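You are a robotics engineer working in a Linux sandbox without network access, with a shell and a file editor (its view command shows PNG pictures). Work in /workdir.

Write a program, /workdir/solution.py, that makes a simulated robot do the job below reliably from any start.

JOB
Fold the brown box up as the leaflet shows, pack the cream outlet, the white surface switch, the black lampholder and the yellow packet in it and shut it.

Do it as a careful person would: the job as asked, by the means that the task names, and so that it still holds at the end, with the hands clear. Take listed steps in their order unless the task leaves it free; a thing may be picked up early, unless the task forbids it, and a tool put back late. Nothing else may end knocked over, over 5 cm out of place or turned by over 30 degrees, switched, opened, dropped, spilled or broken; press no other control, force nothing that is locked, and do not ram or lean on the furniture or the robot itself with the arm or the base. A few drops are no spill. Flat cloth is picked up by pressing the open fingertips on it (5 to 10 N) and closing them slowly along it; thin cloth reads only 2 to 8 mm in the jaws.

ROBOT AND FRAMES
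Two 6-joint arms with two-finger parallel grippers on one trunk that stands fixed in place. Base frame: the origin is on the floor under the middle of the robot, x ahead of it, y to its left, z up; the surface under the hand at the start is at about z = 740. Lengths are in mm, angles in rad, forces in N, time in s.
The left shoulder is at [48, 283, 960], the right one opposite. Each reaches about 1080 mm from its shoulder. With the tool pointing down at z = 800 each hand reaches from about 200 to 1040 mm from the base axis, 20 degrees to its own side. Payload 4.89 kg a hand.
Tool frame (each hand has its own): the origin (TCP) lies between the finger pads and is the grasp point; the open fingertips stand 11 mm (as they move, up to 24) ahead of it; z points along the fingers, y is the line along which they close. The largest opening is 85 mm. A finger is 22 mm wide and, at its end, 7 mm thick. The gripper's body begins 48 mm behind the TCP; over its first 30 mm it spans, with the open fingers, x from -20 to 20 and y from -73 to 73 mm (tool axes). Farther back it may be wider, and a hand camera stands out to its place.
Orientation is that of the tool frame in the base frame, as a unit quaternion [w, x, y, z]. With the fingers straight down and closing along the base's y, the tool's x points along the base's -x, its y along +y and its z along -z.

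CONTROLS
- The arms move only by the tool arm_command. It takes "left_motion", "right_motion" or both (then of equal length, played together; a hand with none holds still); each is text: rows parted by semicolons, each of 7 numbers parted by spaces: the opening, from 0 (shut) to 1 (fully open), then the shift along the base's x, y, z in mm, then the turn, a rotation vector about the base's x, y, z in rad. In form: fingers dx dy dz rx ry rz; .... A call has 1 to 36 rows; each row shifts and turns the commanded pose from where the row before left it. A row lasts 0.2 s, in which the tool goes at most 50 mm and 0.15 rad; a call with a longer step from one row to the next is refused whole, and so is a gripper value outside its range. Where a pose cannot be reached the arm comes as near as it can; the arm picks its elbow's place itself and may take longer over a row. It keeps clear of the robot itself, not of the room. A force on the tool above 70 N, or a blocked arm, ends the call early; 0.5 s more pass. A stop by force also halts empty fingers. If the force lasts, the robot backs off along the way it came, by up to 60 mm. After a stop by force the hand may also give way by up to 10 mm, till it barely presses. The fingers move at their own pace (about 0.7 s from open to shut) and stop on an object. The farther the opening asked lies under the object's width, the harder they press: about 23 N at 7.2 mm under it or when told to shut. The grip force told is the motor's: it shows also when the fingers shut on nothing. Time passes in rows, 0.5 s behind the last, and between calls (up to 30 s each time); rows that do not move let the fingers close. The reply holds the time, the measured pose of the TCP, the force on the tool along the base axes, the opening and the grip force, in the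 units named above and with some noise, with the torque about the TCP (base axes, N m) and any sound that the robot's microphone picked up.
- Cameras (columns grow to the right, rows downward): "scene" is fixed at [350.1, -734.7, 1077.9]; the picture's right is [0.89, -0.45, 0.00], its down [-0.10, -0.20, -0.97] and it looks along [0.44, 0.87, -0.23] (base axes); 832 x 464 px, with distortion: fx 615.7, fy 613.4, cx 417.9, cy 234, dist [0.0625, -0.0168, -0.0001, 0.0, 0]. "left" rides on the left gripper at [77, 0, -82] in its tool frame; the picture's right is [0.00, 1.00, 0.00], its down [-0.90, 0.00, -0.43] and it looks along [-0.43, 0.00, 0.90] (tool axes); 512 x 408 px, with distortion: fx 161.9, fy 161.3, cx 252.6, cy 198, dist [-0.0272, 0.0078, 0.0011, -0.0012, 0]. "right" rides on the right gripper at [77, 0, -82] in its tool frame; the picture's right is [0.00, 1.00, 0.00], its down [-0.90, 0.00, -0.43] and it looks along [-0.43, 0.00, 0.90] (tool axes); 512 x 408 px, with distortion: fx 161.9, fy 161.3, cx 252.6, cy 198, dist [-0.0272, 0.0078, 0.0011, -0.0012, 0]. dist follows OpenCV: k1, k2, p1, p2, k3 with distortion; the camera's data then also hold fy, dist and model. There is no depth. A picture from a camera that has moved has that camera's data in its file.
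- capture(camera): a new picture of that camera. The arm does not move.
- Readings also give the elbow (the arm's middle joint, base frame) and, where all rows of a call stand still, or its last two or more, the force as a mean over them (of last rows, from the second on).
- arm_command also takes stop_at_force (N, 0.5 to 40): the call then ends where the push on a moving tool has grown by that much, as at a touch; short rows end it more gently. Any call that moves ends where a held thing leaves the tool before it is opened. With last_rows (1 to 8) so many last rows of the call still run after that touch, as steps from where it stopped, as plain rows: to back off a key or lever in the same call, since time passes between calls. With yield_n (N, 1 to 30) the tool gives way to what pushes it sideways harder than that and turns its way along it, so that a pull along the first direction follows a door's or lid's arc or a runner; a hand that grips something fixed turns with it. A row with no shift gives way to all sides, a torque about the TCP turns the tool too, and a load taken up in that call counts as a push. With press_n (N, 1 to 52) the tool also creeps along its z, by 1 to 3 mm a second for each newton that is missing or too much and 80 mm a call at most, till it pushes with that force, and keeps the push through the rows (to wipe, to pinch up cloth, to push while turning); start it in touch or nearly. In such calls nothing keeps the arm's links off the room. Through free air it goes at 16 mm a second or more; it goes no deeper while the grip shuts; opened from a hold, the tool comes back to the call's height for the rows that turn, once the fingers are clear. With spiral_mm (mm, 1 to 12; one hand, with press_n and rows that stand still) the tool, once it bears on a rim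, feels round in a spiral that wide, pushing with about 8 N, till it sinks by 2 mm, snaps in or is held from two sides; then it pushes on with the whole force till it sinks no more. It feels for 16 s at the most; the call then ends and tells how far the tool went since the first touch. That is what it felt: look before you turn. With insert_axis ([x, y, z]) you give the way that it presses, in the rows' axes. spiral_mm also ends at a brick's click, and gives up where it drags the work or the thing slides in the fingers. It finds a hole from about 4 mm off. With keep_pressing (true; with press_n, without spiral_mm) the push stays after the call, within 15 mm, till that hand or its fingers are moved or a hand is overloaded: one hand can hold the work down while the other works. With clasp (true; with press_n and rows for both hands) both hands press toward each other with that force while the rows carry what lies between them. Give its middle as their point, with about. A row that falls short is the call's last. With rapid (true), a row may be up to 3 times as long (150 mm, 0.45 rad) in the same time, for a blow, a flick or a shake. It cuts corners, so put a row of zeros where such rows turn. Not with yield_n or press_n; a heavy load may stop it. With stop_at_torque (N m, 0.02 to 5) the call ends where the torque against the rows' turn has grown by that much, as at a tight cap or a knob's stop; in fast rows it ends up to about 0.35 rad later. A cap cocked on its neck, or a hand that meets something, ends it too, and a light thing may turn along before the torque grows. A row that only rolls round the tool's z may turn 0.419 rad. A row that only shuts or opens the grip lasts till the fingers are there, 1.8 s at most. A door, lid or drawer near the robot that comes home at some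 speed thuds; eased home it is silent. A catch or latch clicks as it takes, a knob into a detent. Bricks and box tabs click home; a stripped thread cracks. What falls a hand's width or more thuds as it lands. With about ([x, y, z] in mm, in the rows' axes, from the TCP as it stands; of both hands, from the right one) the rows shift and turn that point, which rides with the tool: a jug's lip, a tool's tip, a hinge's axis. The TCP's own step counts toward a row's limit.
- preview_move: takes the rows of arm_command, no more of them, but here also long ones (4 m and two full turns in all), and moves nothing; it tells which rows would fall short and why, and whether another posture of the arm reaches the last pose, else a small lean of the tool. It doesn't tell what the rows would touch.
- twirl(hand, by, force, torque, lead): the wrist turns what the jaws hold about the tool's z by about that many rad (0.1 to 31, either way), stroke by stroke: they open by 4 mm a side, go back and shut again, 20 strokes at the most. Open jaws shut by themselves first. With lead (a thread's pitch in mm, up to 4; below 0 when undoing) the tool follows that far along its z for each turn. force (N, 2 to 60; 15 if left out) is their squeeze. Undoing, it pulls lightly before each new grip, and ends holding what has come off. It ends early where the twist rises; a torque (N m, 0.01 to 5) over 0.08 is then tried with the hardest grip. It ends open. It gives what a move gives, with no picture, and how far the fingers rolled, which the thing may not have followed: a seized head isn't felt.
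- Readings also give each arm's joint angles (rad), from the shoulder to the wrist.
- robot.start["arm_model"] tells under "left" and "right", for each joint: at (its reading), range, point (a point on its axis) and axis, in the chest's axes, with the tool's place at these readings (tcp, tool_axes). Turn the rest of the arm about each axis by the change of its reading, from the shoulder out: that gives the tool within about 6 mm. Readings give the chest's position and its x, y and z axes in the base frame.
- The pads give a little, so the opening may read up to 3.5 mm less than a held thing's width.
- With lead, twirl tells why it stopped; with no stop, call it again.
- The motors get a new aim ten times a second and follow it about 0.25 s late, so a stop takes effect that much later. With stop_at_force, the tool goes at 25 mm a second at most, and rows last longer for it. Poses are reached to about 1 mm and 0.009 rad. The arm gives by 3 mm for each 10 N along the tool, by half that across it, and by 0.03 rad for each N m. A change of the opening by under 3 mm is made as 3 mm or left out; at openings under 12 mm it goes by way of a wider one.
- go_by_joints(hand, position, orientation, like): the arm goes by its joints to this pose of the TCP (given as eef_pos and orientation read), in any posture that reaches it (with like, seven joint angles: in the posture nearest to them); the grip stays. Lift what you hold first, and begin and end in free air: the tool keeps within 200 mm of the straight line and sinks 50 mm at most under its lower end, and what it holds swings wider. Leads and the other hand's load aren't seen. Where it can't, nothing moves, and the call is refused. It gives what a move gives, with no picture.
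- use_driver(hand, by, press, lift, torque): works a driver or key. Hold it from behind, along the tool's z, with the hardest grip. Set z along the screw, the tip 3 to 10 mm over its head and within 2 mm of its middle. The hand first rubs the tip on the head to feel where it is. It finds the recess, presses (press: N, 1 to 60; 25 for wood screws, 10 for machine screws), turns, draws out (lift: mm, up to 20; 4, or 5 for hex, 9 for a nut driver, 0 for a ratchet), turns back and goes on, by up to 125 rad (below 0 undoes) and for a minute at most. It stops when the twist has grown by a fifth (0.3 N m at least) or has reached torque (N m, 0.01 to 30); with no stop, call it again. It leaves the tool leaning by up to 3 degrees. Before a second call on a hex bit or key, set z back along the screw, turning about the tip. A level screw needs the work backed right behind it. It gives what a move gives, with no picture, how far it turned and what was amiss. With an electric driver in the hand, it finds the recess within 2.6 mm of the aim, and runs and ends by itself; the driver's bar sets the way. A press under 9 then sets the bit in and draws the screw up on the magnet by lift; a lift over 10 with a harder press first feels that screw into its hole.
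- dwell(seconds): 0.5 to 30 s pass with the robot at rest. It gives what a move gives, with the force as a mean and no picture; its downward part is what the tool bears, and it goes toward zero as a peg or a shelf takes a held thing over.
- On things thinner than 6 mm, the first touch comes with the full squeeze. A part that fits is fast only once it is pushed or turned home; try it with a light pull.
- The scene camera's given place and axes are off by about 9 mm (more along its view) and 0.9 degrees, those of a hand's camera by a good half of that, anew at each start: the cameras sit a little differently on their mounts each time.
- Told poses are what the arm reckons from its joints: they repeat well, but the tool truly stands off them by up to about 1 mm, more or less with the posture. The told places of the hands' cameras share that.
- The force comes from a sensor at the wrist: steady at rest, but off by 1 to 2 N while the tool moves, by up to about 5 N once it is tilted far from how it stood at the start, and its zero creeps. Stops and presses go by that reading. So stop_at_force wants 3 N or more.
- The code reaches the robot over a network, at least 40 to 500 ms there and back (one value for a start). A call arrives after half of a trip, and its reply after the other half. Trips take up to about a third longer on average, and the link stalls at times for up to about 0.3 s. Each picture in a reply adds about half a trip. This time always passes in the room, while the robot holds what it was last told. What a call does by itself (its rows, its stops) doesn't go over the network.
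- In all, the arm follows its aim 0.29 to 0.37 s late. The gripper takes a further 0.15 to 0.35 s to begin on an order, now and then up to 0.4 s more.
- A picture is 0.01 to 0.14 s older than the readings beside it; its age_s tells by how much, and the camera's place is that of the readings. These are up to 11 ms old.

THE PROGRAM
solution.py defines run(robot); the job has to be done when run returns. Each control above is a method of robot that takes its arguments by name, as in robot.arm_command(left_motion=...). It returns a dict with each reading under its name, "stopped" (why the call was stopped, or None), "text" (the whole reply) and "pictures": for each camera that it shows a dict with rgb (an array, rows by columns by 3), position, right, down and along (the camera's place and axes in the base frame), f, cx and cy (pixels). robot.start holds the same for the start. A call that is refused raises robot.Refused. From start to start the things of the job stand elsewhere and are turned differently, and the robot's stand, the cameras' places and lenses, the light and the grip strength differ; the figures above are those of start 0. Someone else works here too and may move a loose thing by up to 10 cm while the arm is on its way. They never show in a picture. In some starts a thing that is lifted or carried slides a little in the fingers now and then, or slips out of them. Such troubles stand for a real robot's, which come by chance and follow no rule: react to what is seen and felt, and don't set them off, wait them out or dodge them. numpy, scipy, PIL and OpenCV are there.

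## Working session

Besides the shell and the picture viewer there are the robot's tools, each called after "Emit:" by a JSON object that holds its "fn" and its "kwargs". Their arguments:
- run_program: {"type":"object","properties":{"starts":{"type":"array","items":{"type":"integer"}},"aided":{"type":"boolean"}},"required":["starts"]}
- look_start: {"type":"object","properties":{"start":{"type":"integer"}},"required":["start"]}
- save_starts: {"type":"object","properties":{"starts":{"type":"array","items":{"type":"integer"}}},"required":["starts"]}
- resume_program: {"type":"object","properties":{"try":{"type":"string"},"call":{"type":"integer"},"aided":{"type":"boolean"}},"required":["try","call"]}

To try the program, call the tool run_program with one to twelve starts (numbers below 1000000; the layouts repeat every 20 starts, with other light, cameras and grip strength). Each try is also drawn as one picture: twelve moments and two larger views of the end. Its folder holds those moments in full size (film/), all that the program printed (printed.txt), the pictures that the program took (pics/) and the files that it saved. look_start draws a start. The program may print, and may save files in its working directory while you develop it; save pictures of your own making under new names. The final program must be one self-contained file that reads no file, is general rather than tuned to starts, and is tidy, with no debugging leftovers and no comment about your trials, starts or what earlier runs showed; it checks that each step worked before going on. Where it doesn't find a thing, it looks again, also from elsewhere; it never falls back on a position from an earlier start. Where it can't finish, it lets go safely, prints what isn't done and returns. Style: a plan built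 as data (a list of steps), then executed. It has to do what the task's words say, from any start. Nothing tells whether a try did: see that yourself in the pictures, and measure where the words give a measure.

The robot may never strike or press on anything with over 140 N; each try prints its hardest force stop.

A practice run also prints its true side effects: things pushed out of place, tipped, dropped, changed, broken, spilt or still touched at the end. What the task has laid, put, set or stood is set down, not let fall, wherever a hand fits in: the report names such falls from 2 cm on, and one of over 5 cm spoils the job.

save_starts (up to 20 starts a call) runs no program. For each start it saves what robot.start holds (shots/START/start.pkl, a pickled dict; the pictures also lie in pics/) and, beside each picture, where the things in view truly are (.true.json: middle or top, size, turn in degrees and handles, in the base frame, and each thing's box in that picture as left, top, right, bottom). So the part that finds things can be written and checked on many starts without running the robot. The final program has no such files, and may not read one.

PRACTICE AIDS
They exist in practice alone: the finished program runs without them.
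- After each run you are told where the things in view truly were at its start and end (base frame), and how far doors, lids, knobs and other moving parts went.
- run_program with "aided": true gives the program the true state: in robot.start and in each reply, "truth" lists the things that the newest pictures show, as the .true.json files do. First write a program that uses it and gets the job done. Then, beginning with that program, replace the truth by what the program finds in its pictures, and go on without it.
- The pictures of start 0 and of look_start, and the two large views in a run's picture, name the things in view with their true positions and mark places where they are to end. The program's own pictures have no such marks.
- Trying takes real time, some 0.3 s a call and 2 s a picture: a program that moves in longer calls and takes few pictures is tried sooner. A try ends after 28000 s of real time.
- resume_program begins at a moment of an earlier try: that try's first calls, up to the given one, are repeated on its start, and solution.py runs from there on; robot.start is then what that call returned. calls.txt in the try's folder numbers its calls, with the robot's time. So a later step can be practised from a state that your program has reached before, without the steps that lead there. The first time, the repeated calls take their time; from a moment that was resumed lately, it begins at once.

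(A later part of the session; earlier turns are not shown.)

```bash
cd /workdir && cat src/a_model.py src/b_vision.py
```

```text
"""Fold the brown mailer box, pack four things in it and shut it.

One hand pins the card to the table while the other folds. The card springs back, so each crease
is bent past its mark and held. The hand cameras measure the box before and after every step.

Lengths are in mm, angles in degrees. The box frame lies on the table under the middle of the
box's bottom, with x toward the lid and y to the left.
"""
import re
from collections import namedtuple
from contextlib import suppress

import cv2
import numpy as np
from scipy.ndimage import distance_transform_edt, label, map_coordinates
from scipy.optimize import least_squares
from scipy.spatial.transform import Rotation

TABLE = 740.0
CARD = 2.7
BOARD, BOARD_TOP = np.array([95.0, 110.0]), 10.0
HANDS = ("left", "right")
SIDE = {"left": 1, "right": -1}
OTHER = {"left": "right", "right": "left"}


class Failed(Exception):
    """A step did not have its effect."""


def sin(angle):
    return np.sin(np.radians(angle))


def cos(angle):
    return np.cos(np.radians(angle))


def wrap(angle, period=360):
    return (angle + period / 2) % period - period / 2


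def turn(vector):
    return Rotation.from_rotvec(np.radians(vector)).as_matrix()


def lay(points, place):
    """Takes xy points from a frame at place = (x, y, heading) to the base frame; both broadcast."""
    points, place = np.asarray(points, float), np.asarray(place, float)
    c, s = cos(place[..., 2]), sin(place[..., 2])
    return np.stack([place[..., 0] + c * points[..., 0] - s * points[..., 1],
                     place[..., 1] + s * points[..., 0] + c * points[..., 1]], -1)


def grid(*axes):
    return np.stack(np.meshgrid(*axes, indexing="ij"), -1).reshape(-1, len(axes)).astype(float)


def at_height(xy, z):
    return np.concatenate([xy, np.broadcast_to(np.asarray(z, float), xy.shape[:-1])[..., None]], -1)


# ---------------------------------------------------------------------------------------- the box

Panel = namedtuple("Panel", "parent hinge out outline")


def both_halves(half):
    return half + [(x, -y) for x, y in reversed(half)]


def make_panels():
    """The flat blank: each panel's parent, the middle of its hinge, the way it extends, its outline."""
    panels = {
        "bottom": (None, (81.5, 0), (-1, 0), both_halves([(-81.7, 91.4), (81.5, 91.4)])),
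        "front wall": ("bottom", (-81.7, 0), (-1, 0), both_halves([(-131, 92), (-81.7, 92)])),
        "wall top": ("front wall", (-131, 0), (-1, 0), both_halves([(-137.5, 88.6), (-131, 89.5)])),
        "inner wall": ("wall top", (-137.5, 0), (-1, 0), both_halves(
            [(-184.2, 33), (-187.1, 35), (-187.1, 66), (-184.2, 68), (-184.3, 85.8), (-137.5, 88.6)])),
        "back wall": (None, (81.5, 0), (1, 0), both_halves([(81.5, 92), (130.7, 92)])),
        "lid": ("back wall", (130.7, 0), (1, 0), both_halves([(130.7, 87.5), (283.6, 87.5)])),
        "flap": ("lid", (283.6, 0), (1, 0), both_halves([(283.6, 82.4), (324.8, 70.6)])),
    }
    for hand, s in SIDE.items():
        for name, parent, hinge, out, outline in [
            ("side", "bottom", (0, 91.4), (0, 1), [(-79, 91.4), (-79, 140.2), (79, 140.2), (79, 91.4)]),
            ("front ear", hand + " side", (-78.3, 116), (-1, 0),
             [(-78.3, 94), (-137.8, 94), (-138.1, 128.5), (-117.6, 138.7), (-78.3, 138.3)]),
            ("back ear", hand + " side", (78.3, 116), (1, 0),
             [(78.3, 94), (78.3, 138.2), (114.8, 138.7), (134.9, 128.6), (135, 94)]),
            ("wing", "lid", (210, 87.5), (0, 1), [(137, 87.5), (140.7, 98.4), (151, 109.9), (168.5, 120.9),
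                                                 (182.8, 128), (261.7, 128), (277.6, 87.5)]),
        ]:
            panels[f"{hand} {name}"] = (parent, (hinge[0], s * hinge[1]), (out[0], s * out[1]),
                                        [(x, s * y) for x, y in outline][::s])
    return {name: Panel(p[0], *(np.array(v, float) for v in p[1:])) for name, p in panels.items()}


def edge_samples(outline):
    """Points along a clockwise outline, with their outward normals."""
    points, normals = [], []
    for a, b in zip(outline, np.roll(outline, -1, 0)):
        length = np.linalg.norm(b - a)
        for d in np.arange(4, length - 3.9, 4):
            points.append(a + (b - a) * d / length)
            normals.append(np.array([a[1] - b[1], b[0] - a[0]]) / length)
    return np.array(points), np.array(normals)


PANELS = make_panels()
EDGES = {name: edge_samples(panel.outline) for name, panel in PANELS.items()}
PLACE = ("x", "y", "heading")


def panel_frames(box):
    """For a box (a dict of its place and its hinge angles): each panel's rotation and shift."""
    frames = {None: (turn([0, 0, box["heading"]]), np.array([box["x"], box["y"], TABLE]))}
    for name, panel in PANELS.items():
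        rotation, shift = frames[panel.parent]
        fold = turn(np.array([panel.out[1], -panel.out[0], 0]) * box.get(name, 0))
        pivot = np.array([*panel.hinge, CARD / 2])
        frames[name] = (rotation @ fold, shift + rotation @ (pivot - fold @ pivot))
    return frames


def on_panel(frame, xy, z=CARD / 2):
    return at_height(xy, z) @ frame[0].T + frame[1]


def rim_points(box):
    """Points along the panels' edges, in the box frame."""
    frames = panel_frames({**box, "x": 0, "y": 0, "heading": 0})
    return np.vstack([on_panel(frames[name], points[::4]) for name, (points, _) in EDGES.items()])


def box_points(box):
    """Points on the card and points on the table round it, in the box frame."""
    frames = panel_frames({**box, "x": 0, "y": 0, "heading": 0})
    card = np.vstack([on_panel(frames[name], (points - 3 * normals)[::4])
                      for name, (points, normals) in EDGES.items()])
    ring = grid(np.arange(-220, 360, 16), np.arange(-176, 177, 16))
    hulls = [cv2.convexHull(on_panel(frames[name], panel.outline)[:, :2].astype(np.float32))
             for name, panel in PANELS.items()]
    gap = np.array([-max(cv2.pointPolygonTest(hull, tuple(p), True) for hull in hulls) for p in ring])
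    return card, at_height(ring[(gap > 8) & (gap < 28)], TABLE)


def place_of(box):
    return np.array([box[name] for name in PLACE], float)


# ----------------------------------------------------------------------------------------- seeing

# How far off a hand camera may be: its shift and turn on the hand, its zoom in %, its arm's shift in x and y.
MOUNT_SPREAD = [8, 8, 12, 1, 1, 1, 0.5, 1, 1]


class View:
    """A hand camera's picture. Colours are taken relative to the green table top, which cancels
    the light and the camera's cast. mount is that camera's correction."""

    def __init__(self, hand, picture, mount):
        self.hand, self.picture, self.mount = hand, picture, mount
        self.eye = np.array(picture["position"], float)
        self.axes = np.array([picture["right"], picture["down"], picture["along"]], float).T
        self.size = picture["rgb"].shape[:2]
        rgb = cv2.GaussianBlur(picture["rgb"].astype(np.float32), (0, 0), 0.7) + 4
        rgb /= self.table_colour(rgb)
        self.light = np.log(rgb[..., 1])
        self.red = np.log(rgb[..., 0]) - self.light
        self.blue = np.log(rgb[..., 2]) - self.light
        self.warm = rgb @ np.float32([0.7, 0.4, -1.1])
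        self.table = (self.red < 0.05) & (abs(self.blue + 0.02) < 0.09) & (self.light > -1.0)
        self.card = (self.red > 0.19) & (self.red < 0.5) & (self.blue < -0.09) & (self.blue > -1.15 * self.red)
        self.bare = self.table | (self.blue > 0.05) & (self.light > -0.7)
        self.dark = (self.light < 0) & ~self.table & ~self.card
        self.cover = np.where(self.card, 1.0, -1.0 * (self.table | (self.light > -0.3)))

    @staticmethod
    def table_colour(rgb):
        log = np.log(rgb[::2, ::2].reshape(-1, 3))
        log = log[(log[:, 1] > np.log(55)) & (log.max(1) < np.log(250)) & (abs(log[:, 2] - log[:, 0]) < 0.4)]
        green = log[:, 1] - 0.75 * log[:, 0] - 0.25 * log[:, 2]
        return np.exp(np.median(log[green > np.percentile(green, 97) - 0.05], 0))

    def camera(self, mount):
        mount = self.mount if mount is None else mount
        focus = np.array([self.picture["f"], self.picture["fy"]]) * (1 + mount[6] / 100)
        return self.eye + self.axes @ mount[:3] + (*mount[7:], 0), self.axes @ turn(mount[3:6]), focus

    def project(self, points, mount=None):
        eye, axes, focus = self.camera(mount)
        local = (points - eye) @ axes
        x, y = (np.clip(local[..., i] / np.maximum(local[..., 2], 5), -8, 8) for i in (0, 1))
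        k1, k2, p1, p2, k3 = self.picture["dist"]
        r2 = np.minimum(x * x + y * y, 4.5)
        k = 1 + r2 * (k1 + r2 * (k2 + r2 * k3))
        bent = np.stack([x * k + 2 * p1 * x * y + p2 * (r2 + 2 * x * x),
                         y * k + 2 * p2 * x * y + p1 * (r2 + 2 * y * y)], -1)
        return bent * focus + (self.picture["cx"], self.picture["cy"])

    def back_project(self, pixels, z):
        eye, axes, focus = self.camera(None)
        matrix = np.array([[focus[0], 0, self.picture["cx"]], [0, focus[1], self.picture["cy"]], [0, 0, 1]])
        rays = cv2.undistortPoints(np.array(pixels, float).reshape(-1, 1, 2), matrix,
                                   np.array(self.picture["dist"], float))[:, 0]
        rays = at_height(rays, 1) @ axes.T
        return eye[:2] + rays[:, :2] * (z - eye[2]) / np.minimum(rays[:, 2:], -0.05)

    @staticmethod
    def read(image, pixels, order=0):
        return map_coordinates(image.astype(np.float32), [pixels[..., 1], pixels[..., 0]], order=order)

    def silhouette(self, box):
        mask = np.zeros(self.size, np.uint8)
        frames = panel_frames(box)
        for name, panel in PANELS.items():
            corners = panel.outline
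            ends = np.roll(corners, -1, 0)
            outline = np.linspace(corners, ends, 8, endpoint=False, axis=1).reshape(-1, 2)
            for z in (0, CARD / 2, CARD):
                pixels = self.project(on_panel(frames[name], outline, z))
                cv2.fillPoly(mask, [np.round(pixels * 8).astype(np.int32)], 1, shift=3)
        return mask

    def find_edges(self, box, reach):
        """Where the box's outline shows against table or floor, within reach pixels of where it is due."""
        frames, mask = panel_frames(box), self.silhouette(box)
        steps = np.arange(-reach - 4, reach + 4.1, 0.5)
        found = []
        for name, (points, normals) in EDGES.items():
            low, high, ahead, along = (self.project(on_panel(frames[name], xy, z)) for xy, z in [
                (points, 0), (points, CARD), (points + normals, 0), (points + normals[:, ::-1] * (1, -1), 0)])
            across = (along - low)[:, ::-1] * (1, -1)
            scale = np.linalg.norm(across, axis=1) + 1e-9
            across /= scale[:, None]
            facing = np.sum((ahead - low) * across, 1)
            across *= np.sign(facing)[:, None]
            upper = np.sum((high - low) * across, 1) > 0
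            due = np.where(upper[:, None], high, low)
            line = due[:, None] + across[:, None] * steps[:, None]
            good = (abs(facing) > 0.12 * scale) & (scale > 0.2)
            good &= (self.read(mask, due + 2.5 * across) + self.read(mask, due + 5 * across)) == 0
            good &= np.all((line[:, [0, -1]] > 1) & (line[:, [0, -1]] < np.array(self.size[::-1]) - 2), (1, 2))
            warm, card, bare = self.read(self.warm, line, 1), self.read(self.card, line), self.read(self.bare, line)
            for i in np.flatnonzero(good):
                fall = (warm[i, 5:-11] - warm[i, 11:-5]) * card[i, 3:-13] * bare[i, 15:-1]
                k = 8 + np.argmax(fall / (1 + 0.03 * abs(steps[8:-8])))
                if fall[k - 8] > 0.07:
                    slope = np.maximum(warm[i, k - 5:k + 4] - warm[i, k - 3:k + 6], 0) ** 2
                    edge = due[i] + across[i] * (slope @ steps[k - 4:k + 5] / slope.sum())
                    found.append((name, [*points[i], CARD * upper[i], *edge, *across[i]]))
        return {name: np.array([row for n, row in found if n == name]) for name in {n for n, _ in found}}


def fit_box(views, box, spread, reaches=(9, 4, 2), calibrate=False):
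    """Fits the entries of box named in spread (each with its expected error) to the outlines in the
    views, and with calibrate the cameras' mounts too. Returns the box, each entry's remaining error
    and the number of outline points that agree."""
    names = list(spread)
    mounts = {view.hand: view.mount for view in views} if calibrate else {}
    start = np.concatenate([[box.get(name, 0) for name in names], [0], *mounts.values()])
    prior = np.concatenate([list(spread.values()), [0.3], MOUNT_SPREAD * len(mounts)])

    def unpack(x):
        return {**box, **dict(zip(names, x))}, dict(zip(mounts, x[len(names) + 1:].reshape(-1, len(MOUNT_SPREAD))))

    def misfit(x):
        trial, trial_mounts = unpack(x)
        frames = panel_frames(trial)
        errors = [(x - start) / prior * 0.6]
        for view, seen, rows in edges:
            points = np.vstack([on_panel(frames[name], r[:, :2], r[:, 2]) for name, r in seen.items()])
            pixels = view.project(points, trial_mounts.get(view.hand))
            off = np.sum((rows[:, 3:5] - pixels) * rows[:, 5:], 1) - x[len(names)]
            errors.append(np.sign(off) * soft * np.sqrt(np.log1p((off / soft) ** 2)))
        return np.concatenate(errors)

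    x = start
    for reach in reaches:
        edges = [(view, view.find_edges(unpack(x)[0], reach)) for view in views]
        edges = [(view, seen, np.vstack(list(seen.values()))) for view, seen in edges if seen]
        soft = reach / 3
        result = least_squares(misfit, x, x_scale=prior, max_nfev=15)
        x = result.x
        for hand, mount in unpack(x)[1].items():
            mounts[hand][:] = mount
    error = np.sqrt(np.diag(np.linalg.inv(result.jac.T @ result.jac + np.diag(1e-3 / prior ** 2))))
    return unpack(x)[0], dict(zip(names, error)), int(np.sum(abs(result.fun[len(x):]) < 0.75))


def search(views, pattern, colour, start, shift, swing):
    """The place, within shift and swing of start, where colour(view) is high at the pattern's first
    points and low at its second. Returns the match (2 is perfect) and the place."""
    best = np.array(start, float)
    for step, blur in ((20, 4), (7, 2), (3, 1)):
        shifts, swings = (np.arange(-np.ceil(r / s), np.ceil(r / s) + 1) * s
                          for r, s in ((shift, step), (swing, step / 2.5)))
        places = best + grid(shifts, shifts, swings)
        score = np.zeros(len(places))
        for view in views:
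            image = cv2.GaussianBlur(colour(view).astype(np.float32), (0, 0), blur)
            for points, sign in zip(pattern, (1, -1)):
                points = points[::step // 7 + 1]
                pixels = view.project(at_height(lay(points[:, :2], places[:, None]), points[:, 2]))
                score += sign * view.read(image, pixels).mean(1)
        best, shift, swing = places[np.argmax(score)], step, step / 2.5
    return score.max() / len(views), best


def search_box(views, box, starts, shift, swing):
    pattern = box_points(box)
    found = [search(views, pattern, lambda view: view.cover, start, shift, swing) for start in starts]
    x, y, heading = max(found, key=lambda match: match[0])[1]
    return {**box, "x": x, "y": y, "heading": wrap(heading)}


def best_angles(views, box, names):
    """The box with the named hinges set so that its silhouette holds most card and least else.
    Between shapes that look alike, the one nearest to the given box wins."""
    def merit(shape):
        cover = sum(view.cover[view.silhouette(shape) > 0].sum() for view in views)
        return cover - 2 * sum(abs(shape[name] - box[name]) for name in names)

    choices = [[box[name], *range(0, 101, 10 * len(names))] for name in names]
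    return max(({**box, **dict(zip(names, angles))} for angles in grid(*choices)), key=merit)


def conflict(views, box):
    """The share of the box's silhouette that shows bare table."""
    masks = [cv2.erode(view.silhouette(box), np.ones((3, 3), np.uint8)) > 0 for view in views]
    table, card = (sum(getattr(view, name)[mask].sum() for view, mask in zip(views, masks))
                   for name in ("table", "card"))
    return (table + 1) / (table + card + 1)


def beyond_board(points, board):
    return np.max(abs(lay(points - board[:2], (0, 0, -board[2]))) - BOARD, 1)


def find_board(views):
    """The place of the dark board that the things lie on."""
    points = grid(np.arange(-110, 111, 10), np.arange(-125, 126, 10))
    beyond = np.max(abs(points) - BOARD, 1)
    pattern = [at_height(points[(beyond > low) & (beyond < high)], TABLE + BOARD_TOP)
               for low, high in ((-20, -2), (2, 20))]
    return search(views, pattern, lambda view: 1.0 * view.dark - view.table - view.card,
                  (600, -130, 0), 260, 90)
```

```bash
cd /workdir && cat src/f_steps.py
```

```text
# -------------------------------------------------------------------------------------- the steps

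FINGER = 11.0


def outward(hand):
    """The roll at which a hand's jaws close along x and its camera points away from the other hand."""
    return -90 * SIDE[hand]


def steps_between(start, end, size):
    return np.linspace(start, end, int(abs(end - start) / size) + 2)


class Crease:
    """Poses of shut fingers across a hinge: out is from the hinge to the side of the fingers."""

    def __init__(self, job, step, name, length):
        self.arms, self.hand, self.pose, self.length = job.arms, step.hand, step.work[0], length
        self.out = PANELS[name].out
        self.foot = self.pose[:2] - self.out * ((self.pose[:2] - PANELS[name].hinge) @ self.out)
        self.edge, self.z = length, 0

    def __call__(self, out, z):
        x, y = self.foot + self.out * (out + FINGER)
        return self.pose._replace(x=x, y=y, z=z)

    def now(self):
        pose = self.arms.at(self.hand)
        return (pose[:2] - self.foot) @ self.out - FINGER, pose.z

    def catch(self, out, up, bite):
        """Sets the fingers down beside an edge that rests at out, up, and feels for it.
        Near the table they go slowly, for they chatter on it."""
        arms, hand = self.arms, self.hand
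        beside, z = out + 4 + up / 5, max(up - 10, -5)
        arms.go(hand, self(beside, z + 70))
        if arms.touch(hand, self(beside, z + 14), 8, 5):
            raise Failed("something lies beside the edge")
        arms.push(hand, self(beside, max(z, 3.5)), step=3)
        arms.push(hand, self(beside, z), step=1, still=2)
        self.z = self.now()[1]
        arms.push(hand, self(beside, self.z), self(out - bite, self.z), step=1 + up / 10, still=4)
        self.edge = self.now()[0]

    def rim(self, angle):
        return self.length * np.array([cos(angle), sin(angle)])

    def arc(self, start, end):
        return [self.rim(a) - self.rim(start) for a in steps_between(start, end, 5)]

    def along(self, way, bite):
        return [self(self.edge - bite + out, self.z + up) for out, up in way]

    def drag(self, way, bite, still=4):
        """Takes the edge along by friction, through points (out, up) from where it rests. The fingers
        aim bite mm into the card, and the arm's give makes the force. Returns whether it is still there."""
        poses = self.along(way, bite)
        self.arms.push(self.hand, poses[0], step=1.5, still=2)
        self.arms.push(self.hand, *poses[1:], step=5, still=still)
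        return self.arms.force(self.hand)[:2] @ self.out > 3

    def loosen(self, way, bite, rest):
        """Only the very fingertips get hold of a flat edge. This raises it a little and eases it
        back to the height rest, where it stays and can be held firmly."""
        outs, ups = np.transpose(way)
        for depth in (bite, 1.3 * bite, 1.5 * bite):
            held = self.drag(way, depth, still=10)
            back = [self.along([(np.interp(up, ups, outs), up)], share * depth)[0]
                    for up, share in zip(np.linspace(ups[-1], rest, 5), (1, 0.7, 0.45, 0.2, 0))]
            self.arms.push(self.hand, *back, *self.along([(0, rest), (0, 3)], -3), step=4)
            if held:
                self.z += 0.5
                self.arms.push(self.hand, *self.along([(0, 0)], -3), step=1)
                return
            self.catch(self.length, 0, bite)
        raise Failed("the edge does not come up")

    def bend(self, start, end, radius):
        """Follows a standing panel from one angle to another."""
        way = []
        for a in steps_between(start, end, 10):
            if a <= 90:
                out, z = self.length * cos(a), min(self.length * sin(a) - 10, radius * sin(a) + 1)
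            else:
                out, z = radius * cos(a), radius * sin(a) + CARD / 2 * (1 - cos(a))
            way.append(self(out + CARD / 2 * sin(a), max(z, 1)))
        self.arms.push(self.hand, *way, step=20)


def fold_over(job, step):
    """Bends one panel past its mark, holds it till the crease has set and lets it back gently."""
    (name, fold), = step.folds.items()
    length = np.max((PANELS[name].outline - PANELS[name].hinge) @ PANELS[name].out)
    crease, now = Crease(job, step, name, length), job.box.get(name, 0)
    job.pin(step)
    if now < 30:
        crease.catch(*crease.rim(now), 5)
        if now < 12:
            crease.loosen(crease.arc(0, 21), 7.5, 9)
        crease.drag(crease.arc(max(now, 6), 50), 5.5)
        now, peak = 50, fold.peak
    else:
        job.arms.go(step.hand, crease(length * cos(now) + 15, 65), crease(length * cos(now) + 15, 25), step=20)
        peak = min(fold.peak + (fold.angle - now) / 0.6, fold.peak + 12)
    crease.bend(now, peak, length * 0.73)
    job.arms.wait(12)
    crease.bend(peak, min(55, fold.angle - 20), length * 0.73)


def turn_in_ears(job, step):
    """Sweeps each ear of a side inward and pinches it against the side, then straightens the side."""
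    arms, hand, s = job.arms, step.hand, SIDE[step.hand]
    job.pin(step, 25)
    for end, ear in ((-1, "front ear"), (1, "back ear")):
        def jaws(x, y, z=9, width=50, lean=0):
            return Pose(end * x, s * y, z, 0, 0, s * lean, width)

        if job.box.get(f"{hand} {ear}", 0) > 75:
            continue
        arms.go(hand, jaws(135, 137, 70, 22, 12))
        if arms.touch(hand, jaws(135, 137, 11, 22, 12), 8, 5):
            raise Failed("something lies beside the ear")
        arms.push(hand, jaws(135, 130, 11, 22, 12), jaws(135, 128, 11, 50, 12), still=2)
        arms.push(hand, *[jaws(x, y, 11, lean=12) for x, y in [(135, 122), (129, 100), (116, 85)]],
                  jaws(100, 84.5), jaws(56, 84.5), step=6, swing=3)
        arms.push(hand, jaws(56, 84.5, width=18), still=14)
        arms.push(hand, jaws(56, 84.5), still=4)
        arms.push(hand, jaws(75, 84.5, 90), step=6)
    clear = Pose(0, s * 138, 35, outward(hand))
    arms.go(hand, clear._replace(z=90), clear)
    arms.push(hand, clear._replace(y=s * 101), still=2)
    arms.push(hand, clear)


def straddle(hand, y, x, z, tilt, width):
    """Open jaws across a wall that runs along y, with the tip of the pad on the -x side at x, z."""
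    return Pose(x + width / 2 * cos(tilt), y, z + width / 2 * sin(tilt), outward(hand), -tilt, 0, width)


def raise_front_wall(job, step):
    """Lifts the front wall by the edge of its inner wall, on a way that curls the inner wall over.
    If that stands already but the wall lags behind, the fingers push lower down, where they cannot slip off."""
    arms, hand = job.arms, step.hand
    wall, top = (job.box.get(name, 0) for name in step.folds)
    out, up = 49.3 * cos(wall) + 53.3 * cos(wall + top), 49.3 * sin(wall) + 53.3 * sin(wall + top)
    curl = [(102, 8.5), (99, 23), (93, 35), (84, 42), (72, 47), (57, 54), (37, 63), (15, 68), (-7, 69), (-28, 65)]
    crease = Crease(job, step, "front wall", 102.6)
    job.pin(step)
    if up > 60 and top > wall:
        arms.go(hand, crease(out + 20, 100), crease(out + 20, 38), step=20)
        arms.push(hand, *[crease(57 * cos(a), 57 * sin(a)) for a in steps_between(45, 98, 10)], step=5)
    else:
        crease.catch(out, up, 4)
        if up < 6:
            crease.loosen([(0, 0), (-0.4, 8.5), (-1.8, 17)], 4, 4)
        crease.drag([(0, 0)] + [(x - out, z - crease.z) for x, z in curl if x < out - 0.5 and z > crease.z], 5)
    arms.wait(10)
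    arms.push(hand, crease(0, 80), crease(38, 95), crease(68, 100), step=15)


def roll_in_inner_wall(job, step):
    """One finger stands the front wall up while the other rolls the inner wall over the ears. The
    jaws then pinch both walls together, and a push from above clicks the tabs in."""
    arms, hand = job.arms, step.hand

    def jaws(x, z, tilt, width=42):
        return straddle(hand, 30, x, z, tilt, width)

    if job.inspect(FRONT_WALL):
        job.pin(step)
    else:
        raise_front_wall(job, FRONT_WALL)
    arms.go(hand, jaws(-190, 110, 10), jaws(-190, 58, 10))
    arms.push(hand, jaws(-170, 52, 20), jaws(-125, 48, 30), jaws(-100, 46, 30), step=5, swing=3)
    roll = [(32, 30, 54), (25, 27, 54), (22, 24, 51), (17, 20, 46), (17, 16, 43), (17, 12, 39), (18, 6, 33)]
    pinch = [(20, 0, 26), (7, 0, 29), (7, 0, 24), (7, 0, 18), (7, 0, 12), (7, 0, 6)]
    for z, tilt, width in roll + pinch:
        arms.push(hand, jaws(-86 if tilt else -84, z, tilt, width), step=5, swing=3, still=2)
        if arms.reading[hand + "_grip_width"] > width + 9:
            raise Failed("the inner wall jams in the jaws")
    arms.push(hand, jaws(-90, 7, 0, 22), still=3)
    top = Pose(-78, 30, 52, outward(hand), width=0)
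    arms.go(hand, jaws(-90, 115, 0, 22), top._replace(z=115), step=25)
    arms.press(hand, top, 30)


def along_lid(wall, lid, length):
    """Out from the back wall's hinge and up, of the point that lies length into the lid."""
    return np.array([cos([wall, wall + lid]), sin([wall, wall + lid])]) @ (49.2, length)


def raise_back_wall(job, step):
    """Lifts the lid a little by the edge of its flap, hooks a leaning finger under its wing and
    swings it up until the back wall stands."""
    arms, hand = job.arms, step.hand

    def hook(wall, lid, y):
        out, up = along_lid(wall, lid, 118)
        return Pose(88.5 + out, y, max(up - 20 + (min(y, 129) - 129) / 0.58, 8), outward(hand), 0, 30)

    job.pin(step)
    wall, lid = (job.box.get(name, 0) for name in ("back wall", "lid"))
    edge = along_lid(wall, lid, 194.1)
    if edge[1] < 42:
        crease = Crease(job, step, "back wall", 243.3)
        crease.catch(*edge, 3.5)
        way = [along_lid(*shape, 194.1) - edge for shape in [(3, 4), (6, 10), (7, 16), (7, 22), (7, 29)]]
        crease.loosen([(0, 0)] + [point for point in way if point[1] > 0], 3.5, 52 - edge[1])
        arms.go(hand, crease(250, 110))
        wall, lid = 0, 15
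    clear = hook(wall, lid, 152)
    arms.go(hand, clear._replace(z=clear.z + 90), clear._replace(z=clear.z + 10))
    arms.push(hand, clear, step=4)
    arms.touch(hand, hook(wall, lid, 129), 4, 4)
    way = [hook(a, np.interp(a, [wall, wall + 10], [lid, 24]), np.interp(a, [wall + 5, wall + 40], [129, 121]))
           for a in steps_between(wall, 86, 5)]
    arms.push(hand, *way, step=12)
    arms.wait(2)
    arms.push(hand, *[hook(a, 14, 121) for a in steps_between(86, 30, 5)], step=12)
    arms.go(hand, hook(30, 14, 160), Pose(40, 185, TRAVEL, outward(hand)))


def lay_lid_down(job, step):
    """Presses the lid back on to the table, where its flap and wings can be creased."""
    arms, hand = job.arms, step.hand
    crease = Crease(job, step, "back wall", 100)
    job.pin(step)
    way = [crease(100 * cos(a) - 2 * FINGER, 100 * sin(a) + CARD) for a in steps_between(72, 2, 8)]
    arms.go(hand, way[0])
    arms.push(hand, *way, step=12)
    arms.push(hand, way[-1]._replace(z=CARD - 5), step=1)
    arms.wait(12)
    arms.push(hand, arms.at(hand, z=50), step=5)


def raise_lid(job, step):
    """Takes the lid by its left wing and stands it up until the back wall's crease has set."""
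    arms, hand = job.arms, step.hand

    def on_wing(a, width, back=0):
        out, up = 130 + back * sin(20), 16 + back * cos(20)
        return Pose(81.5 + out * cos(a) - up * sin(a), 87.5 if width == 0 else 92,
                    CARD / 2 + out * sin(a) + up * cos(a), 0, 20 - a, 0, width)

    job.pin(step)
    now = job.box["back wall"] + 0.6 * job.box["lid"]
    arms.go(hand, on_wing(now, 44, 50))
    if arms.touch(hand, on_wing(now, 44), 8, 5):
        raise Failed("the fingers land on the wing")
    arms.push(hand, on_wing(now, 0), still=5)
    arms.push(hand, *[on_wing(a, 0) for a in steps_between(now, 90, 5)], step=20, swing=3.5)
    arms.wait(10)
    arms.push(hand, *[on_wing(a, 0) for a in steps_between(90, 56, 5)], step=20, swing=3.5)
    arms.push(hand, on_wing(56, 44), still=5)
    arms.go(hand, on_wing(56, 44, 60), Pose(40, 130, 200))


def take(arms, hand, item, grasp):
    """Grips a thing by its sides or, if the fingers have no room there, by its ends.
    Returns the thing's size between the jaws."""
    crosswise = grasp.roll - np.copysign(90, grasp.roll + arms.place[2])
    for roll, size, play in ((grasp.roll, item.width, 16), (grasp.roll, item.width, 6), (crosswise, item.length, 9)):
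        pose = grasp._replace(roll=roll, width=min(size + play, OPEN))
        arms.go(hand, arms.at(hand, z=HOVER), pose._replace(z=HOVER))
        arms.touch(hand, pose, 6, 5)
        if arms.at(hand).z < pose.z + 6:
            if abs(arms.grip(hand, size - item.squeeze) - size) < 6:
                return size
            arms.grip(hand, pose.width)
            raise Failed(f"the {item.name} is not in the jaws")
    raise Failed(f"the fingers have no room round the {item.name}")


def set_down(arms, hand, item, size):
    """Lowers a held thing until it stands, a little farther on if it meets a wall or its neighbour."""
    x = arms.at(hand).x
    for shift in (0, 8, -8):
        arms.push(hand, arms.at(hand, x=x + shift, z=arms.at(hand).z + abs(shift)), still=1)
        arms.sync(hand)
        if not arms.touch(hand, arms.at(hand, z=item.grasp + 13), 5, 5):
            arms.touch(hand, arms.at(hand, z=item.grasp - 4), 3)
        if arms.at(hand).z < item.grasp + 18:
            break
    arms.grip(hand, size + 8)


def carry(job, hand, item, size, goal):
    """Takes a held thing over the box's side, clear of the lid, and sets it down. Returns False if it is lost."""
    arms, lost = job.arms, False
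    above = goal._replace(z=item.grasp + 70, width=size - item.squeeze)
    try:
        lost = (arms.push(hand, arms.at(hand, z=above.z), step=15, carrying=True)
                or arms.push(hand, above._replace(x=20, y=-110), above, step=25, still=1, carrying=True)
                or job.follow_box() and arms.push(hand, above, step=25, still=1, carrying=True))
    finally:
        if lost:
            print(f"the {item.name} has slipped out of the jaws")
        else:
            set_down(arms, hand, item, size)
    return not lost


def lay_flat(job, hand, item):
    """Looks for a thing that has tumbled on its way to the box, takes it back and tips it over there."""
    arms, home, standing = job.arms, job.homes.get(item.name), on_its_side(item)

    def beside_home(out, z=HOVER):
        return arms.from_base(shifted(Pose(out, 0, z), (home.x, home.y, wrap(home.roll + 90, 180))))

    grasp = home and job.reach_for(hand, standing, np.linspace(arms.place[:2], home[:2], 5), 100)
    if not grasp:
        raise Failed(f"the {item.name} is not to be seen")
    off_wall = np.copysign(5, grasp.y - PANELS["right side"].hinge[1])
    size = take(arms, hand, standing, grasp._replace(y=grasp.y + off_wall))
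    goal = beside_home(15) if size == standing.width else beside_home(15)._replace(roll=arms.from_base(home).roll)
    carry(job, hand, standing, size, goal)
    top = BOARD_TOP + item.width
    arms.go(hand, arms.at(hand, z=HOVER), beside_home(66))
    if not arms.touch(hand, beside_home(66, top - 10), 5, 5):
        arms.push(hand, beside_home(40, top - 10), beside_home(5, top + 6), step=2, stop_at_force=12)


def stand_up(job, hand, item):
    """Looks for the lampholder on its side and tips it on to its foot by the rim of its mouth.
    If it has rolled off the board it is only brought back, for the board's edge could be in the way."""
    arms = job.arms
    spots = job.board[:2] + grid(np.arange(-180, 181, 3), np.arange(-180, 271, 3))
    spots = spots[(spots[:, 0] > job.room.edge) & (job.room.gap("tall", spots, np.zeros(3)) > 15)]
    near = darkest([job.view_over(hand, place) for place in reversed(job.viewpoints())], spots)
    views = [job.view_over(hand, near, HOVER, roll) for roll in (-90, -30, 30, 90)]
    lying = spot_tumbled_lampholder(views, near, job.board)
    if not lying:
        raise Failed(f"the {item.name} is not to be seen")

    def along(out, z):
        return arms.from_base(Pose(*lay((out, 0), lying), lying[3] + z, wrap(lying[2], 180)))

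    if lying[3] < BOARD_TOP:
        vacant = (job.board[:2] + job.homes[ITEMS[0].name][:2]) / 2
        size = take(arms, hand, item._replace(width=48, length=38), along(-10, item.grasp))
        carry(job, hand, item, size, arms.from_base(Pose(*vacant, 0)))
    else:
        arms.go(hand, along(42, HOVER), along(42, 60))
        arms.push(hand, along(42, 28), along(32, 28), along(16, 39), along(-12, 46), step=3, stop_at_force=8)


def pack(job, step):
    """Takes a thing from where it lies and sets it down in its slot. Held by its ends it does not
    go in there, so it is first put where it can be taken by its sides."""
    arms, hand, item = job.arms, step.hand, step.item
    arms.go(OTHER[hand], step.hold[0])
    arms.go(hand, Pose(0, -190, TRAVEL, width=OPEN))
    for _ in range(4):
        grasp = job.reach_for(hand, item, job.viewpoints(), 260)
        if not grasp:
            put_right = lay_flat if item.length > item.width else stand_up
            put_right(job, hand, item)
            continue
        job.homes.setdefault(item.name, shifted(grasp, arms.place))
        size, goal = take(arms, hand, item, grasp), Pose(*item.slot, 0)
        if size > item.width and item is ITEMS[-1]:
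            goal = arms.from_base(Pose(*job.board[:2], 0))
        elif size > item.width:
            goal = goal._replace(x=4, roll=np.copysign(90, arms.at(hand).roll))
        if carry(job, hand, item, size, goal) and size == item.width:
            return


def behind_lid(hand, angle, lid, width, inset, tilt):
    """Open jaws whose far pad lies on the outside of the lid, inset from the flap's crease.
    angle is the lid's slope, of which at least lid is in the lid's own crease."""
    wall, out = min(90, angle - lid), 152.9 - inset
    x = 81.5 + 49.2 * cos(wall) + out * cos(angle) + CARD / 2 * sin(angle)
    z = CARD / 2 + 49.2 * sin(wall) + out * sin(angle) - CARD / 2 * cos(angle)
    return straddle(hand, 35, x - width * cos(tilt), z - width * sin(tilt), tilt, width)


def shut(job, step):
    """Pushes the lid over, squeezes its flap in behind the front wall and presses the lid home.
    The other hand first holds the front wall down and then backs the box up from behind."""
    arms, hand, other = job.arms, step.hand, OTHER[step.hand]
    lid = job.box["lid"]
    slope = job.box["back wall"] + lid

    def on_lid(angle, width=76, tilt=-15):
        return behind_lid(hand, angle, lid, width, np.interp(angle, [90, 128], [12, 35]), tilt)

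    def press_on(poses, force):
        if arms.push(hand, *poses, step=3, swing=3, stop_at_force=force):
            raise Failed("the lid catches on the box")

    pin, backstop, behind = step.hold
    over = rim_points(job.box)[:, 2].max() - TABLE + 30
    arms.go(hand, arms.at(hand, z=over))
    job.pin(step, 20)
    clear = behind_lid(hand, slope - 10, lid, 76, 0, -15)
    arms.go(hand, clear._replace(z=over), clear, step=20)
    try:
        arms.push(hand, *map(on_lid, steps_between(slope - 5, 125, 5)), step=10)
        press_on(map(on_lid, (128, 131, 134, 137)), 8)
        for width in (68, 60, 53):
            arms.push(hand, on_lid(137, width), still=2)
        arms.go(other, pin._replace(x=pin.x - 15, z=pin.z + 15), Pose(-100, -170, 110, 0, -12, 0, 40),
                behind, behind._replace(y=-100, z=70), backstop._replace(x=behind.x))
        arms.push(other, backstop, step=5)
        tuck = [(141, 52, -9), (145, 49, -2), (149, 46, 6), (153, 43, 14), (156, 42, 18)]
        home = [(-67, 62, 25), (-68, 58, 20), (-76, 57, 10)]
        press_on([on_lid(*shape) for shape in tuck] + [straddle(hand, 35, *point, 42) for point in home], 12)
        arms.push(hand, *[straddle(hand, 35, -76, z, 0, 42) for z in (54, 50)], step=3, swing=3, stop_at_force=10)
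        arms.wait(10)
    finally:
        if arms.at(other).x > 0:
            arms.go(other, backstop._replace(x=behind.x), step=3)
            arms.go(other, behind._replace(y=-100, z=70), behind)
        arms.push(hand, arms.at(hand, z=arms.at(hand).z + 25), step=3)
        arms.go(hand, arms.at(hand, z=250), step=15)


# --------------------------------------------------------------------------------------- the plan

# work and hold: the outermost poses of the working hand and of the other; hold[0] pins the box.
# look: the place from which the result is inspected. folds: the hinge angles that are then measured.
# sets: those that follow from them. near: where the working hand comes nearest to the pinning arm.
# then: later steps that need room at the same place.
Step = namedtuple("Step", "name action hand work hold look folds sets near then item", defaults=({}, {}, (), (), None))
Fold = namedtuple("Fold", "angle least most peak", defaults=(-20, 180, None))


def pin_at(hand, x, y, width=60, roll=None):
    return [Pose(x, y, CARD, outward(hand) if roll is None else roll, width=width)]


def side_step(hand):
    s = SIDE[hand]
    return Step(f"raise the {hand} side", fold_over, hand, [Pose(0, s * 160, 0, outward(hand))],
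                pin_at(OTHER[hand], 0, -s * 55), (60, 120), {f"{hand} side": Fold(81, 70, 100, 136)},
                near=[Pose(0, s * 78, 27)])


def ears_step(hand):
    s = SIDE[hand]
    return Step(f"turn in the {hand} ears", turn_in_ears, hand,
                [Pose(x, s * 135, 11, 0, 0, s * 12, 40) for x in (-135, 135)],
                pin_at(OTHER[hand], 0, -s * 55), (60, 120),
                {f"{hand} front ear": Fold(88, 60), f"{hand} back ear": Fold(88, 60), f"{hand} side": Fold(80, 74)},
                near=[Pose(x, s * 84, 9) for x in (-100, -56, 56, 100)])


def wing_step(hand):
    s = SIDE[hand]
    return Step(f"fold the {hand} wing", fold_over, hand, [Pose(205, s * 148, 0, outward(hand))],
                pin_at(OTHER[hand], 195, -s * 55, 50), (220, 120), {f"{hand} wing": Fold(93, 86, 110, 159)})


FRONT_WALL = Step("raise the front wall", raise_front_wall, "left", [Pose(-199, 18, 0)],
                  pin_at("right", 45, -30, 30, 135), (55, 120), {"front wall": Fold(44, 32), "wall top": Fold(45, 32)},
                  near=[Pose(-59, 18, 65)])

SHUT = Step("shut the lid", shut, "left",
            [behind_lid("left", 40, 13, 76, 0, -15), straddle("left", 35, -67, 62, 25, 42)],
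            [Pose(-80, -45, 52, 0, -30, 0, 50), Pose(93.9, 5, 30, 0, 0, -25, 40), Pose(120, -170, 110, 0, 0, -25, 40)],
            (20, 200), {"back wall": Fold(89, 85), "lid": Fold(91, 86)}, {"flap": 88},
            near=[Pose(207, 130, 205, -90, 15)])


def pack_step(item):
    """A box with things in it is not slid again, so packing needs the room for all that follows."""
    slots = [Pose(*each.slot, 15, width=each.width) for each in ITEMS]
    return Step(f"pack the {item.name}", pack, "right", slots, [Pose(0, 230, TRAVEL)], SHUT.look,
                then=[SHUT], item=item)


PLAN = [
    side_step("right"),
    side_step("left"),
    ears_step("left"),
    ears_step("right"),
    FRONT_WALL,
    Step("roll in the inner wall", roll_in_inner_wall, "left",
         [straddle("left", 30, -190, 58, 10, 42), straddle("left", 30, -125, 48, 30, 42)], FRONT_WALL.hold, (55, 120),
         {"front wall": Fold(90, 84)}, {"wall top": 90, "inner wall": 90, "left side": 89, "right side": 89},
         FRONT_WALL.near),
    Step("raise the back wall", raise_back_wall, "left", [Pose(341, 30, 0), Pose(252, 152, 8, -90, 0, 30)],
         pin_at("right", -40, -15, 40, 0), (40, 150), {"back wall": Fold(32, 22), "lid": Fold(26)}),
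    Step("lay the lid down", lay_lid_down, "left", [Pose(102, 55, 98), Pose(170, 55, CARD)],
         pin_at("right", -40, -15, 40, 0), (40, 150), {"back wall": Fold(8, -5, 20), "lid": Fold(10)}),
    Step("fold the flap", fold_over, "left", [Pose(345, 35, 0)], pin_at("right", 165, -45), (240, 120),
         {"flap": Fold(68, 58, 88, 118)}, near=[Pose(282, 35, 28)]),
    wing_step("left"),
    wing_step("right"),
    Step("stand the lid up", raise_lid, "left", [Pose(230, 92, 60, 0, 20, 0, 44), Pose(65, 88, 131, 0, -70)],
         pin_at("right", 0, -45, 50), (40, 120), {"back wall": Fold(42, 30), "lid": Fold(0)},
         near=[Pose(178, 88, 90, 0, -15), Pose(153, 88, 111, 0, -30)]),
    *map(pack_step, ITEMS),
    SHUT,
]
```

```bash
cd /workdir && cat src/d_arms.py dev/lp.py dev/mkstate.py dev/xb.sh dev/build.sh dev/e_x.py dev/endview.py; ls dev
```

```text
# ----------------------------------------------------------------------------------------- moving

# The point between the fingertips, z above the table. With roll 0 the jaws close along y and the
# camera is on the -x side; lean is the angle by which the wrist stands off toward x and y.
Pose = namedtuple("Pose", "x y z roll lean_x lean_y width", defaults=(0, 0, 0, 0))

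DOWN = np.diag([-1.0, 1.0, -1.0])
ARM_BASE = {hand: np.array([60.0, 420.0 * s]) for hand, s in SIDE.items()}
SHOULDER, WRIST, NEAREST = 220.0, 266.0, 290.0
OPEN = 85.0
HOVER, TRAVEL, HIGH = 80.0, 130.0, 334.0


def tool_axes(pose):
    return turn([-pose.lean_y, pose.lean_x, 0]) @ turn([0, 0, pose.roll]) @ DOWN


def tip_ahead(width):
    return np.interp(width, [0, 13, 26, 42, 51, 68, 85], [24, 24.3, 23.8, 22.2, 20.7, 16.8, 10.9])


def tcp(pose):
    return np.array([pose.x, pose.y, TABLE + pose.z]) - tool_axes(pose)[:, 2] * tip_ahead(pose.width)


def wrist_reach(z):
    """How far from its arm's base a wrist can be at this height above the table."""
    return np.hypot(np.sqrt(780 ** 2 - (z - SHOULDER) ** 2) + 100, 127) - 8


def shifted(pose, place):
    x, y = lay(pose[:2], place)
    lean_x, lean_y = lay(pose[4:6], (0, 0, place[2]))
    return Pose(x, y, pose.z, pose.roll + place[2], lean_x, lean_y, pose.width)


class Arms:
    """Moves the hands through poses that are given in the frame at self.place."""

    def __init__(self, robot):
        self.robot, self.reading, self.place = robot, robot.start, np.zeros(3)
        self.aim = {hand: Pose(0, 0, 0, width=OPEN) for hand in HANDS}
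        self.sync(*HANDS)

    def measured(self, hand):
        aim = self.aim[hand]
        axes = Rotation.from_quat(np.roll(self.reading[hand + "_orientation"], -1)).as_matrix()
        slant = np.linalg.norm(axes[:2, 2]) + 1e-9
        lean = -axes[:2, 2] / slant * np.degrees(np.arctan2(slant, -axes[2, 2]))
        upright = turn([lean[1], -lean[0], 0]) @ axes @ DOWN
        roll = aim.roll + wrap(np.degrees(np.arctan2(upright[1, 0], upright[0, 0])) - aim.roll)
        tip = self.reading[hand + "_eef_pos"] + axes[:, 2] * tip_ahead(aim.width) - (0, 0, TABLE)
        return Pose(*tip, roll, *lean, aim.width)

    def sync(self, *hands):
        self.aim.update({hand: self.measured(hand) for hand in hands})

    def from_base(self, pose):
        return shifted(pose, (*lay(-self.place[:2], (0, 0, -self.place[2])), -self.place[2]))

    def at(self, hand, **changes):
        return self.from_base(self.measured(hand))._replace(**changes)

    def force(self, hand):
        return turn([0, 0, -self.place[2]]) @ self.reading[hand + "_ft_force"]

    def in_base(self, hand, pose):
        """The pose in the base frame, leaning if the wrist would be too far from the arm's base or too near it."""
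        pose = shifted(pose, self.place)
        wrist = pose[:3] - tool_axes(pose)[:, 2] * WRIST
        back = ARM_BASE[hand] - wrist[:2]
        distance = np.linalg.norm(back)
        excess = np.clip(distance - np.clip(distance, NEAREST - 10, wrist_reach(wrist[2])), -150, 150)
        lean = pose[4:6] + back / distance * np.degrees(np.arcsin(excess / WRIST))
        return pose._replace(lean_x=lean[0], lean_y=lean[1])

    def fill_in(self, hands, goals, step, swing):
        """The poses, one for each hand and row, on straight lines from the present aims through the goals."""
        way = [[self.aim[hand] for hand in hands]]
        for goal in goals:
            start = [a._replace(width=b.width) for a, b in zip(way[-1], goal)]
            count = max(max(np.linalg.norm(tcp(b) - tcp(a)) / step, np.linalg.norm(np.subtract(b, a)[3:6]) / swing)
                        for a, b in zip(start, goal))
            line = np.linspace(start, goal, int(count) + 2)[int(start == way[-1]):]
            way += [[Pose(*pose) for pose in poses] for poses in line]
        return way[1:]

    def row(self, hand, pose):
        before, self.aim[hand] = self.aim[hand], pose
        twist = Rotation.from_matrix(tool_axes(pose) @ tool_axes(before).T).as_rotvec()
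        return " ".join(f"{v:.5f}" for v in [pose.width / OPEN, *(tcp(pose) - tcp(before)), *twist])

    def move(self, paths, step, swing=7.5, still=0, carrying=False, **options):
        """Runs each hand's list of poses, step mm and swing degrees a row, and then still rows of rest.
        Returns whether it was ended by a touch that was asked for, or by the loss of what is carried."""
        goals = [[self.in_base(hand, pose) for hand, pose in zip(paths, poses)] for poses in zip(*paths.values())]
        way = self.fill_in(paths, goals + goals[-1:] * still, step, swing)
        while way:
            part, way = way[:36], way[36:]
            motion = {hand + "_motion": ";".join(self.row(hand, poses[i]) for poses in part)
                      for i, hand in enumerate(paths)}
            self.reading = self.robot.arm_command(**motion, **options)
            stop = "an arm would meet the robot" if "would meet" in self.reading["text"] else self.reading["stopped"]
            if stop or "press_n" in options:
                self.sync(*paths)
            if stop and ("as was asked" in stop or carrying and "left the tool" in stop):
                return True
            if stop and "left the tool" not in stop:
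                raise Failed(stop)
            if stop:
                row = int(re.search(r"row (\d+)", stop)[1])
                way = self.fill_in(paths, part[min(row, len(part) - 1):] + way, step, swing)
        return False

    def is_at(self, hand, goal, tolerance):
        now, goal = self.measured(hand), self.in_base(hand, goal)
        return np.max(np.abs(np.subtract(now, goal))) < tolerance

    def travel(self, step=44, **goals):
        """Takes one hand or both through free air, each to one pose."""
        for tolerance in (1.5, 3, 3):
            if all(self.is_at(hand, goal, tolerance) for hand, goal in goals.items()):
                return
            self.sync(*goals)
            self.move({hand: [goal] for hand, goal in goals.items()}, step, still=1)
        if not all(self.is_at(hand, goal, 6) for hand, goal in goals.items()):
            raise Failed("a hand does not get to its place")

    def go(self, hand, *poses, step=44):
        for pose in poses:
            self.travel(step, **{hand: pose})

    def push(self, hand, *poses, step=8, **options):
        """Follows the poses whatever the card does."""
        return self.move({hand: poses}, step, **options)

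    def touch(self, hand, pose, force=4, step=2):
        """Goes toward the pose until the hand meets something. Returns whether it did."""
        return self.push(hand, pose, step=step, stop_at_force=force)

    def grip(self, hand, width):
        self.sync(hand)
        self.push(hand, self.at(hand, width=width), step=20, still=5)
        return self.reading[hand + "_grip_width"]

    def let_go(self, hand):
        """Opens the jaws if they are shut on something."""
        width = self.reading[hand + "_grip_width"]
        if self.aim[hand].width < min(width - 1.2, 25):
            self.grip(hand, min(width + 14, OPEN))

    def press(self, hand, pose, force, **options):
        """Comes down on a surface at the pose and bears on it."""
        self.sync(hand)
        if self.touch(hand, pose._replace(z=pose.z + 10), 8, 5):
            raise Failed("the hand meets something above its place")
        if not self.touch(hand, pose._replace(z=pose.z - 7), 5):
            raise Failed("the hand finds nothing to press on")
        self.push(hand, self.at(hand), still=5, press_n=force, insert_axis=[0, 0, -1], **options)

    def wait(self, seconds):
        self.reading = self.robot.dwell(seconds=seconds)
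import json,glob,cv2,numpy as np
exec(''.join(open(f).read() for f in sorted(glob.glob('/workdir/src/*.py'))))
def load(d,n,hand='right',mount=None):
    p=json.load(open(f'{d}/pics/{n:03d}_{hand}.json')); p['rgb']=cv2.imread(f'{d}/pics/{n:03d}_{hand}.png')[...,::-1].copy()
    return View(hand,p,np.zeros(9) if mount is None else mount)
# mkstate.py runs/DIR STEP... : job state pickles for a try that ran without the hook
import sys
argv=sys.argv; __name__='x'
exec(open('/workdir/dev/sur.py').read())
d=argv[1]; V,M=load(d)
job=Job.__new__(Job); job.mounts=M; job.arms=type('A',(),{})()
place=place_of(search_box(V[:4:2],{},grid([600],[200],[0,90,180,270]),240,45))
assert job.calibrate(V,place)
board=find_board(V[1:4:2])[1]; room=Room(V,job.box,board)
for s in map(int,argv[2:]):
    box=list(shapes_before(PLAN,job.box))[s]
    pickle.dump(dict(mounts=M,box=box,board=board,room=room.__dict__,loaded=s>12,aim={h:(0,0,0,0,0,0,0) for h in HANDS}),open(f'{d}/state{s}.pkl','wb'))
print(job.box,M)
#!/bin/bash
# xb.sh TRY STEP CALL FILE : experiment FILE (defines exp(job, step)) from call CALL of TRY, with the job state of STEP
cd /workdir; d=$(ls -d runs/$1*)
cat src/*.py > solution.py
echo "DEV=dict(first=$2,call=$3,state='/workdir/$d/state$2.pkl')" >> solution.py; cat dev/hook.py >> solution.py
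cat >> solution.py <<EOT
def run(robot):
    S=Spy(robot); SPY.append(S); job=Job(S); job.survey()
    for h in HANDS: job.arms.aim[h]=job.arms.aim[h]._replace(width=float(np.clip(robot.start[h+'_grip_width'],0,85)) if robot.start[h+'_grip_width']>2 else 0)
    job.arms.sync(*HANDS); job.robot.capture(camera='scene'); p=S.place()
    if p is not None: job.keep(job.box|dict(zip(PLACE,p)))
    print('place',job.arms.place)
    try: exp(job,PLAN[$2])
    except Failed as e: print('failed',e)
EOT
cat $4 >> solution.py
python -c "exec(open('solution.py').read())"; echo resume $d call $3
#!/bin/bash
# build.sh            -> final program
# build.sh dev [until] -> with hooks;  build.sh res TRY STEP [until] -> resume (prints the call number)
cd /workdir
cat src/*.py > solution.py
if [ "$1" = dev ]; then echo "DEV=dict(drop=${DROP:-0},cross=${CROSS:-0},catch=${CATCH:-0},until=${2:-99},first=${3:-0})" >> solution.py; cat dev/hook.py >> solution.py; fi
if [ "$1" = res ]; then d=$(ls -d runs/$2*); c=$(grep "^\[$3\] call" $d/trace.txt | awk '{print $3}'); echo "resume $d call $c"
  echo "DEV=dict(drop=${DROP:-0},cross=${CROSS:-0},catch=${CATCH:-0},first=$3,until=${4:-99},call=$c,state='/workdir/$d/state$3.pkl')" >> solution.py; cat dev/hook.py >> solution.py; fi
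python -c "exec(open('solution.py').read())"
def exp(job,step):
    job.box=job.box|{'left side':81,'right side':81}
    print('done',job.inspect(step),{k:round(job.box[k]) for k in step.folds})
    job.perform(PLAN[3:]); job.perform(PLAN[4:]); job.perform(PLAN[5:])
import sys,glob,os,json,cv2,numpy as np
# per try: the last right-hand picture with most yellow+open box before the shut step, and the last scene frame
tiles=[]
for d in sys.argv[1:]:
    ps=sorted(glob.glob(d+'/pics/*_right.png'),key=lambda p:int(os.path.basename(p).split('_')[0]))
    n=[int(os.path.basename(p).split('_')[0]) for p in ps]
    gaps=[(n[i+1]-n[i],i) for i in range(max(0,len(n)-5),len(n)-1)]
    i=max(gaps)[1]
    a=cv2.imread(ps[i-2])[0:300,106:406]
    f=sorted(glob.glob(d+'/film/*.png'))[-1]
    b=cv2.imread(f); h,w=b.shape[:2]
    b=cv2.resize(b[int(h*.35):,int(w*.05):int(w*.85)],(300,138))
    t=np.vstack([a,b]); cv2.putText(t,d.split('start')[-1],(4,18),0,.6,(0,0,255),2); tiles.append(t)
while len(tiles)%4: tiles.append(np.zeros_like(tiles[0]))
cv2.imwrite('my/end.png',np.vstack([np.hstack(tiles[i:i+4]) for i in range(0,len(tiles),4)]))
aa2.py
aa3.py
aa4.py
armarm.py
armaudit.py
audit.py
blue.py
bodyaudit.py
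bodyaudit2.py
build.sh
calchk.py
dry.py
e1.py
e2.py
e3.py
e4.py
e5.py
e6.py
e7.py
e_516.py
e_604.py
e_tum.py
e_tum2.py
e_x.py
endview.py
fit0.py
fp.py
hook.py
lib0.py
lifts.py
look.py
lp.py
ly.py
ly2.py
mis.py
mis2.py
mkstate.py
plansim.py
relook.py
respot.py
roomviz.py
spotviz.py
step.sh
sur.py
sur2.py
surv.py
surv2.py
surv3.py
surv4.py
sv2.py
sv3.py
t1.py
t2.py
t3.py
t4.py
t5.py
t5r.py
t6.py
t7.py
t8.py
t9.py
truth.py
tumb.py
viz.py
x1.py
x2.py
x3.py
x_ear.py
xb.sh
```

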